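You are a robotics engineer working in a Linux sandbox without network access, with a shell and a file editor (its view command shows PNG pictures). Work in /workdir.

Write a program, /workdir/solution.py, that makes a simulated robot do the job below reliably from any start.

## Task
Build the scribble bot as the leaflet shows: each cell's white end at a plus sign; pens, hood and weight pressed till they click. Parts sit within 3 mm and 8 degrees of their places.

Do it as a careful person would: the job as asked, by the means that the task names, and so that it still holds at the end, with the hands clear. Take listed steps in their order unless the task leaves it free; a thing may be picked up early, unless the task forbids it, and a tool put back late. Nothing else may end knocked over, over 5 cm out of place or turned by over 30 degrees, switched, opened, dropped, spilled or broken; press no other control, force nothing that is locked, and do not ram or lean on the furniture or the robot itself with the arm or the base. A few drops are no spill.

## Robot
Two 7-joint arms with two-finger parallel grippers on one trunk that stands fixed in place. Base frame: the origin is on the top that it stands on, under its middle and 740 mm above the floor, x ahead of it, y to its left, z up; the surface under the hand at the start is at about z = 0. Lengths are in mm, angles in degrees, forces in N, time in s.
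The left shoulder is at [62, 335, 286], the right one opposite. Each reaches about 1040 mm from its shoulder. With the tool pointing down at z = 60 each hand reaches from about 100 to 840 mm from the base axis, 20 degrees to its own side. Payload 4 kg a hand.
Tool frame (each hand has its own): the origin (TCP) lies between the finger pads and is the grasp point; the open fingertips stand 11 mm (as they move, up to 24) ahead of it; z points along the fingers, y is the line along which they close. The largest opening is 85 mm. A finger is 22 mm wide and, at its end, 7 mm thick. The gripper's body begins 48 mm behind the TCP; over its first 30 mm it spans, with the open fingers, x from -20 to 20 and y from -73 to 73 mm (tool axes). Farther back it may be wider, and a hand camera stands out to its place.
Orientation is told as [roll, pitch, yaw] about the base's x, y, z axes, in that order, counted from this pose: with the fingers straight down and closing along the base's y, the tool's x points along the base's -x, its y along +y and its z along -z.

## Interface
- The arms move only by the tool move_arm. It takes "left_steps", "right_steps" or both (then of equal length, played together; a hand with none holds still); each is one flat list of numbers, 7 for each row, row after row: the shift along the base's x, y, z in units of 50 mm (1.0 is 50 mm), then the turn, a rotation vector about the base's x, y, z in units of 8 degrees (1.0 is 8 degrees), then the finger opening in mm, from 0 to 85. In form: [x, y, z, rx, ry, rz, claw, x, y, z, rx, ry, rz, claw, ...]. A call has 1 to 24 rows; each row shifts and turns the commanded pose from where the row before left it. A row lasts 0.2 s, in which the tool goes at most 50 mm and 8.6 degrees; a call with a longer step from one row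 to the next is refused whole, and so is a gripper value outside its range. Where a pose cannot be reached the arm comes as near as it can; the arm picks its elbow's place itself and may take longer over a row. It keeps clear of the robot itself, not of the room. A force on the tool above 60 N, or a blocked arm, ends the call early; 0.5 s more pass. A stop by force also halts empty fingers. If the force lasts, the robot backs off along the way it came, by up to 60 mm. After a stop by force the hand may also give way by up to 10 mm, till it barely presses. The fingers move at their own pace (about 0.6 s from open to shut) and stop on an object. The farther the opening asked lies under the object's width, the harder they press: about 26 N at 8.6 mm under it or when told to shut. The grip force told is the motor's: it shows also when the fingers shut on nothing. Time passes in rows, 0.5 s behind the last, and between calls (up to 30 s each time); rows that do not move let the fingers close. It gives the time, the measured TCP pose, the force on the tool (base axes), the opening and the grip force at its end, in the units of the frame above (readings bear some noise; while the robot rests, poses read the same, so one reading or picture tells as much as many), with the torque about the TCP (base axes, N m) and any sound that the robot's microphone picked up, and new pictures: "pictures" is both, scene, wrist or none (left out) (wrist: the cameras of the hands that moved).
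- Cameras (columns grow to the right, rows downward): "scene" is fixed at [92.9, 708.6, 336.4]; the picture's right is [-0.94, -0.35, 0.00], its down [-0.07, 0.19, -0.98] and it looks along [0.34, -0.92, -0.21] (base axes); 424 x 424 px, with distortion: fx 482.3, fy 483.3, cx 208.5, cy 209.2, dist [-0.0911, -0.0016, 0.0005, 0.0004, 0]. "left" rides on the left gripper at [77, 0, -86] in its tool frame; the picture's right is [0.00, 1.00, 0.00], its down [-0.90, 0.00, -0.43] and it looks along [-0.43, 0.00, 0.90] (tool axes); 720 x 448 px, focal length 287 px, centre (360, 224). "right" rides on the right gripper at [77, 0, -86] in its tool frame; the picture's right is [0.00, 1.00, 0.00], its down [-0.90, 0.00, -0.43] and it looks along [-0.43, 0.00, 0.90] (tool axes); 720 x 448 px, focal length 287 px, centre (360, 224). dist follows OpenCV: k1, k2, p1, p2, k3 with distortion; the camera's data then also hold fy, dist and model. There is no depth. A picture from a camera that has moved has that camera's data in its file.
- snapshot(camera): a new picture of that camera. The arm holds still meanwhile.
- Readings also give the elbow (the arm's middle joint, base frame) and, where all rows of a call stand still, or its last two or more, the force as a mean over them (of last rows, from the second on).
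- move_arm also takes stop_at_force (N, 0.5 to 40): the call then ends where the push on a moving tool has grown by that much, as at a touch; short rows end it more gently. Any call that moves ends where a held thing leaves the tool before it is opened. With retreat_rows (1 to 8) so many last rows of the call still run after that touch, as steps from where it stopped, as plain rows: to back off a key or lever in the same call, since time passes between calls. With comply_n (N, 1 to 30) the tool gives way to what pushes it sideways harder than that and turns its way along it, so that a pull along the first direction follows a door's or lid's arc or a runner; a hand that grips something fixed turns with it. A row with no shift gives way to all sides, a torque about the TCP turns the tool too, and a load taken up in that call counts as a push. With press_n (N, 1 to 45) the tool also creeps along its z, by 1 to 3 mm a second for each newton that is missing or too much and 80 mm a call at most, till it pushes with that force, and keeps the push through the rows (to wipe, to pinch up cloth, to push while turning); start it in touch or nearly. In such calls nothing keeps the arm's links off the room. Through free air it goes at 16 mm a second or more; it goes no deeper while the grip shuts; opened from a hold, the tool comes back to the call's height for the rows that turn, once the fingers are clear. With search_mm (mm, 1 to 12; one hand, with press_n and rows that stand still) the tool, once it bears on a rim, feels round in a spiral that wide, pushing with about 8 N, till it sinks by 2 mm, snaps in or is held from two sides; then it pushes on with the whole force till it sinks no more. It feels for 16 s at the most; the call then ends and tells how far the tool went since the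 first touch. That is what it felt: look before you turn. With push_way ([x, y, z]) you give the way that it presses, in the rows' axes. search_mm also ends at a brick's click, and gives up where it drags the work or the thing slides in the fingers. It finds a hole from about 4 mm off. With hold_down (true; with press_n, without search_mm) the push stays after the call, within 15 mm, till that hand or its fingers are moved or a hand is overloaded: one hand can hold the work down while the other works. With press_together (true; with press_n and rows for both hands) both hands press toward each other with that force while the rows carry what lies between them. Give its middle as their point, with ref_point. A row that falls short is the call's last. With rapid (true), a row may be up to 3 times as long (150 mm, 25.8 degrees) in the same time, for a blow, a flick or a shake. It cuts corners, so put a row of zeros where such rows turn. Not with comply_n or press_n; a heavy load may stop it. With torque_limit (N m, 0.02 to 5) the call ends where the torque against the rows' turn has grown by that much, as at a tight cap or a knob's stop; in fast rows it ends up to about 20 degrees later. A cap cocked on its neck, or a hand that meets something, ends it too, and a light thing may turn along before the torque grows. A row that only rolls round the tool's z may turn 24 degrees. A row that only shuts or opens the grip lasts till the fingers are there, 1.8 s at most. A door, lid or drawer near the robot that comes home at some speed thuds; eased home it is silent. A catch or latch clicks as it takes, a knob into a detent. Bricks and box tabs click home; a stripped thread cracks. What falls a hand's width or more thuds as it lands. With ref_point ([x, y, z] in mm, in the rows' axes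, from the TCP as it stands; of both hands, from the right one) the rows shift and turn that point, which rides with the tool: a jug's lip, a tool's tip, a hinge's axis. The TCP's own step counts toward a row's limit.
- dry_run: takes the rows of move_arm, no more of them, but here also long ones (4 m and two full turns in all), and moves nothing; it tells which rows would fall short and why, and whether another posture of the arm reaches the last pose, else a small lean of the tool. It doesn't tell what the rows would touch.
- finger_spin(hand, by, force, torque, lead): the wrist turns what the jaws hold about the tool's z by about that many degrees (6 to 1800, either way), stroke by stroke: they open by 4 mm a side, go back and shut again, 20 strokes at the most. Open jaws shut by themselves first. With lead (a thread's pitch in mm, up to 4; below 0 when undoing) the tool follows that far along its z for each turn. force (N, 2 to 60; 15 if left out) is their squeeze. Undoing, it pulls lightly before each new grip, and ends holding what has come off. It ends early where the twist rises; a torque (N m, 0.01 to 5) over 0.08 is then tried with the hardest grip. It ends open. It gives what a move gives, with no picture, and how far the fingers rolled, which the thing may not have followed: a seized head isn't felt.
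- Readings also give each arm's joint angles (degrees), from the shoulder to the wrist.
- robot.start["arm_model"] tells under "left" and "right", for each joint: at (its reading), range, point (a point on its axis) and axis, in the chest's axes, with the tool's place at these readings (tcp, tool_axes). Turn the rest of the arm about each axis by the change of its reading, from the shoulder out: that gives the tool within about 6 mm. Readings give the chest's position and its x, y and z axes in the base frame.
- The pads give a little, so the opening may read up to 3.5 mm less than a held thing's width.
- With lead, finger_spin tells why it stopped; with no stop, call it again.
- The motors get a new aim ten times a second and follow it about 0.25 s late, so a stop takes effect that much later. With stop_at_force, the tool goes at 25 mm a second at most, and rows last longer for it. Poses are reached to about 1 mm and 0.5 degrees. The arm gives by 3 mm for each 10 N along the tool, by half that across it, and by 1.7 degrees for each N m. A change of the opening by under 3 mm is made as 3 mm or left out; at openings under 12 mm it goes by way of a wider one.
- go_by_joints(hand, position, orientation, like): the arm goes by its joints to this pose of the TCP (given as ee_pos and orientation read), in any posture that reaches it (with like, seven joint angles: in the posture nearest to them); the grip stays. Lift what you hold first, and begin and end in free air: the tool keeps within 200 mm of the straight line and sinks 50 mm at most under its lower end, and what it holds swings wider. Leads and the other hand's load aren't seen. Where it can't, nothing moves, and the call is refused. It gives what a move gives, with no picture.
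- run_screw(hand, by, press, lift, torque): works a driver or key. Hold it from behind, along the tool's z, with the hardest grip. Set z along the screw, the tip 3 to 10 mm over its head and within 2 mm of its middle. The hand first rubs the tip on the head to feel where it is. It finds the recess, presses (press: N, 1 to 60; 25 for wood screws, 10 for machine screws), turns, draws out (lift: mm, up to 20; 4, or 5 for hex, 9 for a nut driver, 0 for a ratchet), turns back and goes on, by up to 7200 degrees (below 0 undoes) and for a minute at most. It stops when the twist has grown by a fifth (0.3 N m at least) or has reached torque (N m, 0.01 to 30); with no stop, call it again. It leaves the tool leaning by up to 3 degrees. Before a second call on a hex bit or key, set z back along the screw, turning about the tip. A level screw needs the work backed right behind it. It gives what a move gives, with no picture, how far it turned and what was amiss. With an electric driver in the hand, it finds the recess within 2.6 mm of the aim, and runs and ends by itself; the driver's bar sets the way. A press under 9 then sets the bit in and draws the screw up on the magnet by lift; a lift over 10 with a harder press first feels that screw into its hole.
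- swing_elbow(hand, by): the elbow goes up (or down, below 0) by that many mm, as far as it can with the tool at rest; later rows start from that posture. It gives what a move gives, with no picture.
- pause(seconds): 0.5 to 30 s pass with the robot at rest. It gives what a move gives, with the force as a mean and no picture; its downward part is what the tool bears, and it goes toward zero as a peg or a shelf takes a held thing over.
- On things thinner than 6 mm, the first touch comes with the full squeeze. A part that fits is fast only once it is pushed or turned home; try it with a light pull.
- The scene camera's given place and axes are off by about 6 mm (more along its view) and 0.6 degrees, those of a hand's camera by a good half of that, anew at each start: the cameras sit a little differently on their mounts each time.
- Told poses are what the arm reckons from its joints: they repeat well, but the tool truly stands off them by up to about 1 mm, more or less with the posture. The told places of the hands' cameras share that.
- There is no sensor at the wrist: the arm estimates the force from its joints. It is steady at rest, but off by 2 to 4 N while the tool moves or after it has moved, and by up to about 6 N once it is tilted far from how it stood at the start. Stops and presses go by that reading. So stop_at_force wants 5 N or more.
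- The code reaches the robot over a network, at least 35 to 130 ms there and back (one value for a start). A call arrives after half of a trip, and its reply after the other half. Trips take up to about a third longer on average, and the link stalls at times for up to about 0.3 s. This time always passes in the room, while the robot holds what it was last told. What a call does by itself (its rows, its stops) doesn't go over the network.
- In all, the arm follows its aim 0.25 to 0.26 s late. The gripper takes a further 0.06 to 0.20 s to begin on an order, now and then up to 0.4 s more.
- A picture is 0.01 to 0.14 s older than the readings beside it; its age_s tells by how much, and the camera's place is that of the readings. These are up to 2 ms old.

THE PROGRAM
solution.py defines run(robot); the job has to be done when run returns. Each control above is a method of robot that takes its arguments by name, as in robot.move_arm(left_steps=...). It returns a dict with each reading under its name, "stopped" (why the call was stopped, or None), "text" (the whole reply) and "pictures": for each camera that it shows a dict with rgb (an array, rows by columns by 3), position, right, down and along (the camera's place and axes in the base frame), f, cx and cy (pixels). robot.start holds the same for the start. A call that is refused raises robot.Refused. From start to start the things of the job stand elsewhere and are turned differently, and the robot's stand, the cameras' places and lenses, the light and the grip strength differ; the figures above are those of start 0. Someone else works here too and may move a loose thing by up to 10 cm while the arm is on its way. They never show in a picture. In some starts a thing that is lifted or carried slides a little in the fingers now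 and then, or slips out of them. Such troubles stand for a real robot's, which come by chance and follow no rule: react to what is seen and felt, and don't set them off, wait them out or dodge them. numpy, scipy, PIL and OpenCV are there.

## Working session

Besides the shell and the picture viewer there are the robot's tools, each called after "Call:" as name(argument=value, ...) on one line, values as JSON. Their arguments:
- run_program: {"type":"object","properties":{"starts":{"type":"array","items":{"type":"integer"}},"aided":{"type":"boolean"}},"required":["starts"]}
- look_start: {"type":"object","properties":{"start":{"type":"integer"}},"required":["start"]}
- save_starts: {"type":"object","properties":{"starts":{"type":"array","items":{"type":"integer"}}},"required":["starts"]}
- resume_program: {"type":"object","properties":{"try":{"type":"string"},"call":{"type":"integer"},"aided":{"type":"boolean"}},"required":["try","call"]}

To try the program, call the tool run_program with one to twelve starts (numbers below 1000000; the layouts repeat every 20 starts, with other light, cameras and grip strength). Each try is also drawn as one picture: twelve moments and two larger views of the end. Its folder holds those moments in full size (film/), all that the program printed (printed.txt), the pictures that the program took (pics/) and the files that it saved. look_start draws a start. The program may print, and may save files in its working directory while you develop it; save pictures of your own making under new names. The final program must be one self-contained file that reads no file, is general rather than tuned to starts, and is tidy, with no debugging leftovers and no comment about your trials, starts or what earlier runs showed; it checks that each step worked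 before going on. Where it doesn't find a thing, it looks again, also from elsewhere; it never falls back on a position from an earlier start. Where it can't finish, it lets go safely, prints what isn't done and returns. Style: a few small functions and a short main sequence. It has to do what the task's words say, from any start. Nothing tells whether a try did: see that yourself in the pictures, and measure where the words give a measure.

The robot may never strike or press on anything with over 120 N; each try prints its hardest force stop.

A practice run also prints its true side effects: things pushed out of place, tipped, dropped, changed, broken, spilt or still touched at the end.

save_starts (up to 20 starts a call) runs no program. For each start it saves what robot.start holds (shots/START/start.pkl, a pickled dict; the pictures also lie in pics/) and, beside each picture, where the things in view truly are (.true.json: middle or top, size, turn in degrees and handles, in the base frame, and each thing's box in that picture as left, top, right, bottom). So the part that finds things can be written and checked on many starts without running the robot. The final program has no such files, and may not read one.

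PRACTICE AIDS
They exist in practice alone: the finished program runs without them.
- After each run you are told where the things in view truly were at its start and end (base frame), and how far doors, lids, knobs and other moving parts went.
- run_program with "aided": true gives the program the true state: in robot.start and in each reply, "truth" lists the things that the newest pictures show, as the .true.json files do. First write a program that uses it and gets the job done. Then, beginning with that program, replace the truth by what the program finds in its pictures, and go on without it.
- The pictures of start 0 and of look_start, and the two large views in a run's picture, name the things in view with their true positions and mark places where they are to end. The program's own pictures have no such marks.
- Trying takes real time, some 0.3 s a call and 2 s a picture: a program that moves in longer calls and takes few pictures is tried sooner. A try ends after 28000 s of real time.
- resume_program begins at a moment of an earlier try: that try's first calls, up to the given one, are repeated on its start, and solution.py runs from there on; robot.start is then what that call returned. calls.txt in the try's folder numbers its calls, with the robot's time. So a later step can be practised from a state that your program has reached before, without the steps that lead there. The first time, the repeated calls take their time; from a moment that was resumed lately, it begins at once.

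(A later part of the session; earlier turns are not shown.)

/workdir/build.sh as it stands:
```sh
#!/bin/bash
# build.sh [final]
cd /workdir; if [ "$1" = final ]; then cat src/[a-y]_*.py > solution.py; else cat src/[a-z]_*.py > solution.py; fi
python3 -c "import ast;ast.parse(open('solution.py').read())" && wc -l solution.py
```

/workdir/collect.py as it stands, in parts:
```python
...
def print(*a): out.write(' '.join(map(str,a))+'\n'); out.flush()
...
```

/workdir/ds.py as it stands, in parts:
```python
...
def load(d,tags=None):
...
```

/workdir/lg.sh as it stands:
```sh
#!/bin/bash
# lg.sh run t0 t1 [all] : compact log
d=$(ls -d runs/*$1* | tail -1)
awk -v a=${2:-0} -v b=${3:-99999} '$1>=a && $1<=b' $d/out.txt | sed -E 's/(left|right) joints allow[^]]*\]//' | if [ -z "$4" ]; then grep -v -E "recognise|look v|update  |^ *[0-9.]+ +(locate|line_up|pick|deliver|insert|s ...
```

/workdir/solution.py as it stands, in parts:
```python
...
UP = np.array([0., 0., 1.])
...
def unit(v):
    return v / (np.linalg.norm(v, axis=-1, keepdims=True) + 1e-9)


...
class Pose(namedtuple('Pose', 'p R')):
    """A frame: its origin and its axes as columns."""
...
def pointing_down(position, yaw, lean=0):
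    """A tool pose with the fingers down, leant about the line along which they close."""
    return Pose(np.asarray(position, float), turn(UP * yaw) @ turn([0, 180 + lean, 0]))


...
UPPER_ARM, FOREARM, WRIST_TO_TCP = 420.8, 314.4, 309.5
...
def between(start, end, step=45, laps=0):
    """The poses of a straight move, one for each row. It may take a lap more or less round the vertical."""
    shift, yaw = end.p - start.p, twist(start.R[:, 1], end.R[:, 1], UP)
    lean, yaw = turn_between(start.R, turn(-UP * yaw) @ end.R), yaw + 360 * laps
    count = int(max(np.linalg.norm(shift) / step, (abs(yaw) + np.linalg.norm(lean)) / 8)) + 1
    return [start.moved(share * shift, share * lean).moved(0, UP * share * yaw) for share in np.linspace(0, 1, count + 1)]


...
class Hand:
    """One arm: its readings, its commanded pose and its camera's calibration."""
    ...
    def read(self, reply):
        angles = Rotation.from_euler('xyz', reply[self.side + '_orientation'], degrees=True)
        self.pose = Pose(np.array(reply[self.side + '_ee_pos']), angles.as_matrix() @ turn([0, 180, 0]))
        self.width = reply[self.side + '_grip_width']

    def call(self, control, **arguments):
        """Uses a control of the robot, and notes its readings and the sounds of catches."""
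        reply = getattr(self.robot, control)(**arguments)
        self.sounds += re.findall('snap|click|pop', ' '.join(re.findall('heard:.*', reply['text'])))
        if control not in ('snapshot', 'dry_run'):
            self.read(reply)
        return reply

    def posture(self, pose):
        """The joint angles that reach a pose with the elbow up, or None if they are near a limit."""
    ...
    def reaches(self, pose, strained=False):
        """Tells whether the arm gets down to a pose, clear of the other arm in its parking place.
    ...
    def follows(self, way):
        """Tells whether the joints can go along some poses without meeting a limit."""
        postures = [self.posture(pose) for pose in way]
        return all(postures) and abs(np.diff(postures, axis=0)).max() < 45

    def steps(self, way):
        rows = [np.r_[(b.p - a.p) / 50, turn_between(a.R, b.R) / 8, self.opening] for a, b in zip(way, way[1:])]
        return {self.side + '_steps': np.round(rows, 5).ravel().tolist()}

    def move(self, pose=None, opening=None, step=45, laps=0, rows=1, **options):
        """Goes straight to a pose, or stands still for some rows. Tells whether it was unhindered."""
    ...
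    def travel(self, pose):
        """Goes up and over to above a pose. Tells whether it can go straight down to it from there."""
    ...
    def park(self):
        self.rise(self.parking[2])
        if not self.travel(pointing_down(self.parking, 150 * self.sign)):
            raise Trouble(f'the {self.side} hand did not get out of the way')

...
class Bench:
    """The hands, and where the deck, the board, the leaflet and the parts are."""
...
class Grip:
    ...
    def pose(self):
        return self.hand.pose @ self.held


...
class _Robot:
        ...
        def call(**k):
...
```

```bash
cd /workdir && ls runs/019_start2 | grep -v '^v' ; ls runs/019_start2/film; grep -E "^ *(59[4-9]|60[0-2])\b" runs/019_start2/calls.txt | cut -c1-250; W=260 ./lg.sh 019_start2 1125 1150 all | grep -v recognise | tail -16;  W=330 ./lg.sh 019_start2 1230 1260 | cut -c1-330
```

```text
calls.txt
film
film.png
log.pkl
out.txt
pics
printed.txt
solution.py
00_0s.png
01_62s.png
02_107s.png
03_243s.png
04_402s.png
05_626s.png
06_874s.png
07_1207s.png
08_1488s.png
09_1857s.png
10_2168s.png
11_2546s.png
594 1139.7 s snapshot
595 1140.6 s move_arm
596 1142.8 s move_arm
597 1144.0 s move_arm
598 1145.1 s move_arm
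599 1149.5 s move_arm
600 1153.2 s move_arm
601 1154.2 s move_arm
602 1158.0 s move_arm
1134.2 #589 m r [389.7 -138.8 260.4] F [-0.9 0.2 -0.1] w 49.30 
1136.8 #590 g r [434.1 -198.7 260.2] F [0.2 0.5 1.4] w 49.30 
1138.3 #592 m r [434.3 -198.3 85.4] F [-0.6 0.2 2. ] w 49.30 
1139.5 look v88 right <[434.3 -198.3 85.9] ax[18 -68 -71] hx-75>
1139.5 lastlook <[435.2 -204.9 28.5] ax[0 0 -100] hx-7> d [0. 0.3 -0. ] 0.59
1140.6 #595 m r [433.7 -198.5 71.3] F [-0.9 0.5 1.5] w 49.30 
1142.8 #596 m r [433.5 -198.4 36.3] F [-0.4 -1.3 1.5] w 49.30 stop_at_force: 8 
1144.0 #597 m r [433.5 -198.5 36.2] F [-0.4 -1.3 1.4] w 39.70 
1144.0 pick -> True 
1144.0 deliver G(right hood w40.6 held<[-0.8 0. 10.1] ax[-71 0 71] hx-74>) Goal(board 146 <[280.3 -219.5 32.2] ax[-50 87 0] hx30>)
1144.0 carry G(right hood w40.6 held<[-0.8 0. 10.1] ax[-71 0 71] hx-74>) <[284.1 -226.2 38.8] ax[-35 61 -71] hx-60>
1145.1 #598 m r [433.3 -198.9 72.9] F [0.5 -0.1 0.5] w 39.70 
1149.5 #599 m r [289.9 -225.4 73.8] F [-1.6 -0.8 -2.2] w 39.70 the right upper arm leant on something, up to 57 N | hardest press of base, trunk or arm so far: 40 N | stopped in row 14 (right hand): the arm was blocked (upper arm on something outside); the com
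1149.5 carry -> False 
1149.5 plan -> [G(right hood w40.6 held<[-0.8 0. 10.1] ax[-71 0 71] hx-74>) Goal(board 146 <[280.3 -219.5 32.2] ax[-50 87 0] hx30>)] 
1149.5 carry G(right hood w40.6 held<[-0.8 0. 10.1] ax[-71 0 71] hx-74>) <[284.1 -226.2 38.8] ax[-35 61 -71] hx-60>
1232.1 #638 m r [275.4 -209.5 40.8] F [-2.2 -0.7 2. ] w 49.30 stop_at_force: 8 hardest press of base, trunk or arm so far: 71 N
1233.8 #639 m r [275.4 -209.3 41. ] F [-2.4 -0.7 2.4] w 39.70 hardest press of base, trunk or arm so far: 71 N
1233.8 pick -> True 
1234.9 #640 m r [275.2 -210.1 78.3] F [-0.3 -1.5 0.4] w 39.70 hardest press of base, trunk or arm so far: 71 N
1238.4 #641 m r [413.1 -256.2 79.9] F [-1.2 0.7 -1.8] w 39.70 the right upper arm leant on something, up to 36 N | hardest press of base, trunk or arm so far: 71 N | stopped in row 12 (right hand): the arm was blocked (upper arm on something outside); the commanded pose is now the measured one
1238.4 carry -> False 
1238.4 plan -> [G(right hood w40.6 held<[-3.1 -0.5 15.4] ax[71 0 -71] hx-90>) Goal(board 4 <[408.3 -247.3 28.5] ax[0 0 100] hx-0>)] 
1242.9 #642 m r [412.6 -257.6 259.4] F [-0.2 -0.2 -0.8] w 39.70 the right upper arm leant on something, up to 19 N | hardest press of base, trunk or arm so far: 71 N
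1242.9 REFUSED go_by_joints it found no way there; nothing moved
1242.9 carry -> False 
1242.9 plan -> [G(right hood w40.6 held<[-3.1 -0.5 15.4] ax[71 0 -71] hx-90>) Goal(board 4 <[408.3 -247.3 28.5] ax[0 0 100] hx-30>)] 
1242.9 REFUSED go_by_joints it found no way there; nothing moved
1242.9 carry -> False 
1242.9 plan -> [G(right hood w40.6 held<[-3.1 -0.5 15.4] ax[71 0 -71] hx-90>) Goal(board 4 <[408.3 -247.3 28.5] ax[0 0 100] hx-120>)] 
1251.0 #645 m r [413.9 -257.4 70.2] F [-1.5 0.2 0.8] w 39.70 the right upper arm leant on something, up to 46 N | hardest press of base, trunk or arm so far: 71 N
1252.6 #646 m r [416. -251.2 64.3] F [-0.8 0.5 1. ] w 39.70 the right upper arm leant on something, up to 36 N | hardest press of base, trunk or arm so far: 71 N
1252.6 carry -> True 
1253.4 #647 m r [415.2 -251.4 77.4] F [-0.3 1.1 -0.2] w 39.70 hardest press of base, trunk or arm so far: 71 N
1254.5 measure_held  <[-2.7 -0. 15.6] ax[69 -1 -72] hx-91> m0.63 TRUTH[407.0, -247.0, 63.0] yaw136.0 tilt1 err[0.3 0.2 1. ] 
1255.6 #650 m r [415.5 -250.7 54.2] F [-0.7 0.8 0.4] w 39.70 hardest press of base, trunk or arm so far: 71 N
1256.7 measure_held  <[-2.5 0. 15.7] ax[68 -2 -74] hx-91> m0.61 TRUTH[407.0, -247.0, 39.0] yaw135.0 tilt1 err[0.7 0.5 1.1] 
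1258.5 #653 m r [415. -251.6 43.9] F [-1. 0.7 0.2] w 39.70 stop_at_force: 6 hardest press of base, trunk or arm so far: 71 N | TOUCH
1258.5 set_down -> True 
1259.5 #654 m r [416. -251.7 43.8] F [-1. 1.3 -0.6] w 49.60 hardest press of base, trunk or arm so far: 71 N
```

View /workdir/runs/019_start2/film.png

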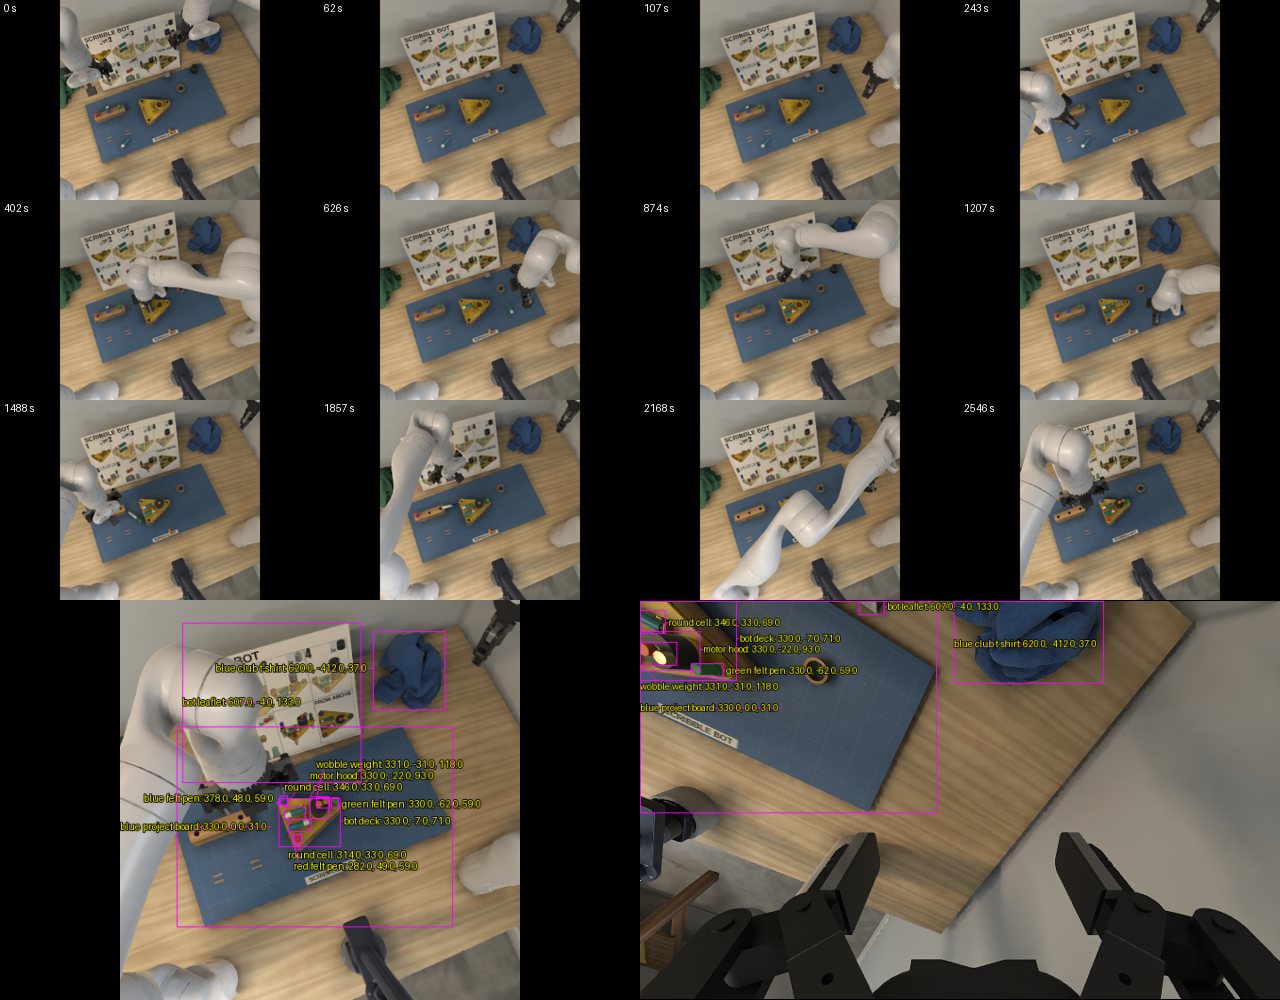

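```bash
cd /workdir; ./build.sh final; cat >> solution.py <<'E'

def run(robot):
    np.set_printoptions(precision=0, suppress=True)
    st = robot.start
    h = Hand.__new__(Hand); h.robot, h.side, h.sounds, h.sign, h.barred = robot, 'right', [], -1, []
    h.shoulder = np.array([62., -335, 286]); h.read(st); h.aim = h.pose; h.opening = 0
    def show(r): print(h.pose.p, 'elbow', np.array(r['right_elbow']), np.array(r['right_joint angles']), np.array(h.posture(h.pose) or 0), r['stopped'] or '')
    show(st)
    ax = unit(np.array([-35, 61, -71.])); x = np.array([np.cos(np.radians(-60)), np.sin(np.radians(-60)), 0]); x = unit(x - UP * (x @ ax) / ax[2])
    tool = Pose(np.array([284.1, -226.2, 73]), np.c_[x, np.cross(ax, x), ax])
    for laps in (0, 1, -1):
        way = between(h.aim, tool, 20, laps)
        if h.follows(way): break
    print(laps, len(way))
    for k in range(0, len(way) - 1, 3):
        r = h.call('move_arm', **h.steps(way[k:k + 4])); show(r)
        if r['stopped']: break
E
```

```text
1167 solution.py
```

Call:
resume_program(try="019_start2", call=598)

```text
start 2: the program ran to its end; ended at 1152 s after 5 calls; force stops 0; side effects: bot hood is still touched; picture: runs/020_start2/film.png
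truly, at the start (base frame, mm): round cell middle [420.0, 232.0, 19.0], turned -75.0 degrees; round cell middle [231.0, 190.0, 19.0], turned 121.0 degrees; shaker motor middle [466.0, -119.0, 41.0], turned -151.0 degrees; red felt pen middle [385.0, 265.0, 57.0], turned -90.0 degrees; blue felt pen middle [385.0, 210.0, 57.0], turned -90.0 degrees; green felt pen middle [385.0, 155.0, 57.0], turned -90.0 degrees; motor hood middle [456.0, -267.0, 29.0], turned -68.0 degrees; wobble weight middle [204.0, -33.0, 18.0], turned 44.0 degrees; bot deck middle [330.0, -7.0, 71.0], turned -90.0 degrees; bot leaflet middle [607.0, -4.0, 133.0], turned -93.0 degrees; blue project board middle [330.0, 0.0, 31.0], turned -90.0 degrees; green club t-shirt middle [619.0, 410.0, 35.0], its own corners (two of the hem, then the upper outer ends) [[538.0, 415.0, 2.0], [614.0, 433.0, 1.0], [635.0, 312.0, 1.0], [558.0, 483.0, 3.0]], the middle of its top edge [710.0, 358.0, 2.0], 17% lying open
truly, at the end (base frame, mm): round cell middle [315.0, 32.0, 69.0], turned -90.0 degrees; round cell middle [347.0, 33.0, 69.0], turned 90.0 degrees; shaker motor middle [330.0, -21.0, 91.0], turned 109.0 degrees; red felt pen middle [385.0, 265.0, 57.0], turned -90.0 degrees; blue felt pen middle [385.0, 210.0, 57.0], turned -90.0 degrees; green felt pen middle [385.0, 155.0, 57.0], turned -90.0 degrees; motor hood middle [285.0, -219.0, 66.0], turned 16.0 degrees; wobble weight middle [204.0, -33.0, 18.0], turned 44.0 degrees; bot deck middle [330.0, -6.0, 71.0], turned -90.0 degrees; blue project board middle [330.0, 0.0, 31.0], turned -90.0 degrees; bot leaflet middle [607.0, -4.0, 133.0], turned -93.0 degrees; blue club t-shirt middle [620.0, -412.0, 37.0], its own corners (two of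 the hem, then the upper outer ends) [[632.0, -479.0, 2.0], [602.0, -435.0, 2.0], [611.0, -302.0, 1.0], [684.0, -426.0, 5.0]], the middle of its top edge [627.0, -375.0, 56.0], 17% lying open; green club t-shirt middle [619.0, 410.0, 35.0], its own corners (two of the hem, then the upper outer ends) [[538.0, 415.0, 2.0], [614.0, 433.0, 1.0], [635.0, 312.0, 1.0], [558.0, 483.0, 3.0]], the middle of its top edge [710.0, 358.0, 2.0], 17% lying open
[ 433. -199.   73.] elbow [269. -97. 568.] [  49.   48.    3.  103.   40.   63. -151.] [  48.   48.    0.  103.   41.   64. -153.] 
0 14
[ 399. -205.   73.] elbow [ 254. -192.  633.] [  37.   34.   -3.  117.   37.   44. -141.] [  40.   35.    0.  117.   34.   43. -139.] 
[ 365. -211.   73.] elbow [ 252. -298.  659.] [  11.   28.  -17.  127.   24.   29. -115.] [  25.   26.    0.  127.    7.   27. -100.] 
[ 330. -217.   73.] elbow [ 269. -432.  637.] [-24.  34. -40. 130.  10.  27. -86.] [  7.  27.   0. 131. -32.  31. -42.] 
[ 296. -223.   73.] elbow [ 280. -566.  556.] [-46.  51. -51. 127.   8.  37. -68.] [-10.  37.   0. 129. -41.  48. -15.] 
[ 289. -225.   73.] elbow [ 283. -573.  547.] [-46.  52. -49. 126.   5.  39. -62.] [-11.  39.   0. 128. -40.  50. -12.] stopped in row 1 (right hand): the arm was blocked (upper arm on something outside); the commanded pose is now the measured one
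```

```bash
cd /workdir
./build.sh final; cat >> solution.py <<'E'

def run(robot):
    import pickle
    b = Bench(robot); rng = np.random.default_rng(1); out = []
    for h in b.hands[::-1]: h.park()
    h = b.hands[0]; n = 0
    def rnd(lean): return pointing_down([rng.uniform(170, 420), rng.uniform(-150, 330), 190], rng.uniform(0, 360), lean)
    def dev(r):
        across = unit(np.cross(UP, h.pose([0, 0, -WRIST_TO_TCP]) - h.shoulder))
        return float((np.array(r['left_elbow']) - h.shoulder) @ across)
    while n < 60:
        lean = rng.choice([0, 0, 15, -15, 30, -30, 45, -45]); a, c = rnd(lean), rnd(rng.choice([lean, -lean, 0]))
        if not (h.reaches(a) and h.reaches(c)): continue
        ways = [w for w in (between(a, c, 20, laps) for laps in (0, 1, -1)) if h.follows(w)]
        if not ways or not h.travel(a) or not h.move(a): continue
        n += 1; way = ways[0]; rec = []
        for k in range(0, len(way) - 1, 4):
            r = h.call('move_arm', **h.steps(way[k:k + 5]))
            rec.append((dev(r), r['left_elbow'], r['left_joint angles'], h.posture(way[min(k + 4, len(way) - 1)]), 'out of reach' in r['text'] or r['stopped']))
            if rec[-1][-1] or abs(rec[-1][0]) > 200: break
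        sw = None
        if abs(rec[-1][0]) > 50:
            p = h.pose; t0 = r['t']; r = h.call('swing_elbow', hand='left', by=150); sw = (dev(r), h.pose.p - p.p, r['t'] - t0, r['text'].split('\n')[-1][:200])
        out.append((lean, [h.posture(w) for w in way], rec, sw)); h.aim = h.pose
    pickle.dump(out, open('elbow.pkl', 'wb'))
E
```

```text
1167 solution.py
```

Call:
run_program(starts=[1], aided=true)

```text
start 1: the program ran to its end; ended at 881 s after 545 calls; force stops 0; side effects: none; picture: runs/021_start1/film.png
truly, at the start (base frame, mm): round cell middle [304.0, 255.0, 20.0], turned 168.0 degrees; round cell middle [263.0, 121.0, 19.0], turned 175.0 degrees; shaker motor middle [320.0, 151.0, 41.0], turned -25.0 degrees; red felt pen middle [385.0, 265.0, 57.0], turned -90.0 degrees; blue felt pen middle [385.0, 210.0, 57.0], turned -90.0 degrees; green felt pen middle [385.0, 155.0, 57.0], turned -90.0 degrees; motor hood middle [415.0, -298.0, 29.0], turned -144.0 degrees; wobble weight middle [216.0, -24.0, 18.0], turned -2.0 degrees; bot deck middle [330.0, -7.0, 71.0], turned -90.0 degrees; blue project board middle [330.0, 0.0, 31.0], turned -90.0 degrees; bot leaflet middle [595.0, -7.0, 133.0], turned -89.0 degrees; green club t-shirt middle [619.0, 410.0, 35.0], its own corners (two of the hem, then the upper outer ends) [[538.0, 415.0, 2.0], [614.0, 433.0, 1.0], [635.0, 312.0, 1.0], [558.0, 483.0, 3.0]], the middle of its top edge [711.0, 358.0, 2.0], 17% lying open
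truly, at the end (base frame, mm): round cell middle [304.0, 255.0, 20.0], turned 168.0 degrees; round cell middle [263.0, 121.0, 19.0], turned 175.0 degrees; shaker motor middle [320.0, 151.0, 41.0], turned -25.0 degrees; red felt pen middle [385.0, 265.0, 57.0], turned -90.0 degrees; blue felt pen middle [385.0, 210.0, 57.0], turned -90.0 degrees; green felt pen middle [385.0, 155.0, 57.0], turned -90.0 degrees; motor hood middle [415.0, -298.0, 29.0], turned -144.0 degrees; wobble weight middle [216.0, -24.0, 18.0], turned -2.0 degrees; bot deck middle [330.0, -7.0, 71.0], turned -90.0 degrees; blue project board middle [330.0, 0.0, 31.0], turned -90.0 degrees; bot leaflet middle [595.0, -7.0, 133.0], turned -89.0 degrees; blue club t-shirt middle [620.0, -412.0, 37.0], its own corners (two of the hem, then the upper outer ends) [[632.0, -480.0, 2.0], [602.0, -435.0, 2.0], [610.0, -302.0, 1.0], [683.0, -426.0, 5.0]], the middle of its top edge [627.0, -375.0, 56.0], 17% lying open
```

View /workdir/start0/pics/000_left.png

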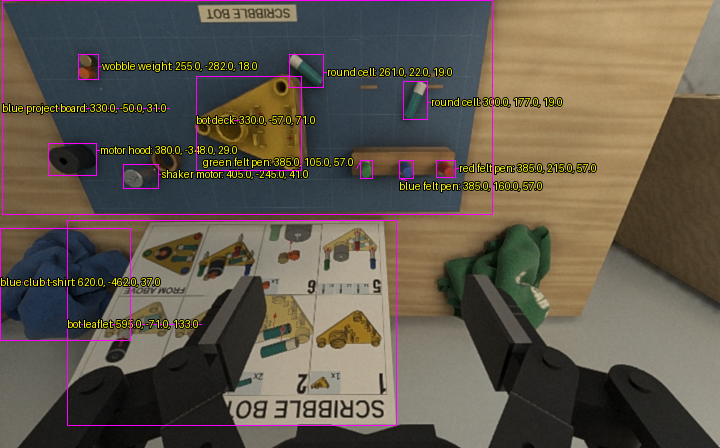

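```bash
cd /workdir; cat > t30.py <<'E'
import pickle,numpy as np
L=pickle.load(open('runs/021_start1/elbow.pkl','rb'))
rows=[]
for lean,post,rec,sw in L:
    P=np.array(post); ptp=np.ptp(P,axis=0); d=[round(r[0]) for r in rec]
    rows.append((round(ptp[4]),lean,round(ptp[6]),round(P[:,5].min()),round(abs(P[:,6]).max()),max(d,key=abs),round(max(abs(np.diff([0]+d)))),bool(rec[-1][-1]),sw and (round(sw[0]),np.round(sw[1],1).tolist(),round(sw[2],1))))
print('ptp5 lean ptp7 min6 max7 dev maxstep stop swing')
for r in sorted(rows,key=lambda r:r[0]): print(*r)
print([sw[3] for *_,sw in L if sw][:3])
E
python3 t30.py
```

```text
ptp5 lean ptp7 min6 max7 dev maxstep stop swing
0 0 129 54 156 -46 16 False None
0 0 128 49 100 3 2 False None
0 0 121 51 122 13 6 False None
0 0 141 49 143 22 17 False None
0 0 57 52 38 5 5 False None
0 0 41 59 27 47 24 False None
0 0 38 49 35 12 12 False None
0 0 49 50 155 -24 7 False None
0 0 28 49 94 37 17 False None
0 0 75 52 87 -20 12 False None
0 0 30 50 163 -30 13 False None
4 -15 37 36 126 6 6 False None
4 45 10 73 155 -15 6 False None
6 -15 50 49 31 10 9 False None
6 -15 82 56 87 68 19 False (34, [-0.2, 0.1, 0.2], 1.3)
7 -15 33 33 21 19 18 False None
7 -15 40 57 61 7 6 False None
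9 30 4 44 120 -4 5 False None
11 -15 192 56 161 -118 26 False (-16, [-0.4, -0.3, -0.1], 2.2)
12 -15 80 57 44 27 11 False None
12 15 130 40 158 73 20 False (44, [-0.2, -0.2, 0.0], 1.3)
14 -30 27 73 52 13 13 False None
14 15 225 44 165 12 7 False None
15 -15 45 45 126 -23 14 False None
17 -15 118 49 70 18 15 False None
17 -15 27 52 96 -13 6 False None
18 15 15 36 158 7 4 False None
18 -15 51 51 117 72 20 False (45, [0.1, 0.5, 0.3], 1.2)
18 15 57 48 110 16 9 False None
19 -45 17 54 54 -17 9 False None
20 -15 136 43 102 34 11 False None
21 -15 187 59 130 126 25 False (51, [0.1, -0.3, 0.4], 1.8)
21 30 126 45 155 17 13 False None
22 -15 115 50 148 13 9 False None
22 15 73 31 61 15 5 False None
22 -15 128 35 116 79 15 False (56, [-0.1, 0.7, -0.7], 1.2)
24 -45 1 53 25 9 5 False None
26 -30 170 45 147 -22 11 False None
28 45 95 51 153 7 14 False None
29 15 68 55 136 -22 11 False None
29 30 32 50 157 -26 9 False None
30 30 37 57 136 28 14 False None
30 -30 50 58 96 20 9 False None
33 30 140 47 143 53 18 False (16, [0.1, 0.1, 0.0], 1.3)
33 -45 160 48 144 108 32 False (42, [-0.2, -0.2, 0.0], 1.9)
34 -30 172 61 120 -73 18 False (-47, [0.2, 0.5, 0.9], 1.2)
37 45 147 50 166 42 17 False None
38 -45 19 58 36 15 8 False None
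38 -30 110 53 160 -95 26 False (-22, [0.1, 0.0, -0.1], 1.8)
39 -30 59 68 31 79 20 False (56, [-0.2, 0.2, -0.3], 1.2)
41 15 258 31 157 28 15 False None
43 30 141 35 116 67 19 False (32, [0.1, 0.1, 0.2], 1.4)
48 30 203 36 120 103 24 False (69, [-1.0, -0.7, 0.3], 1.2)
57 -30 92 58 61 -71 18 False (-38, [0.2, -0.5, -0.2], 1.3)
62 30 59 30 86 -50 30 False None
63 30 59 32 89 38 28 False None
65 -45 64 54 59 -3 3 False None
94 -30 173 26 104 93 34 False (8, [0.2, 0.2, -0.2], 2.3)
94 30 38 35 117 4 2 False None
101 -45 73 60 37 -63 17 False (-21, [-0.2, 0.2, 0.3], 1.4)
['chest axes: [[1.0, 0.0, 0.0], [0.0, 1.0, 0.0], [0.0, 0.0, 1.0]]', 'chest axes: [[1.0, 0.0, 0.0], [0.0, 1.0, 0.0], [0.0, 0.0, 1.0]]', 'chest axes: [[1.0, 0.0, 0.0], [0.0, 1.0, 0.0], [0.0, 0.0, 1.0]]']
```

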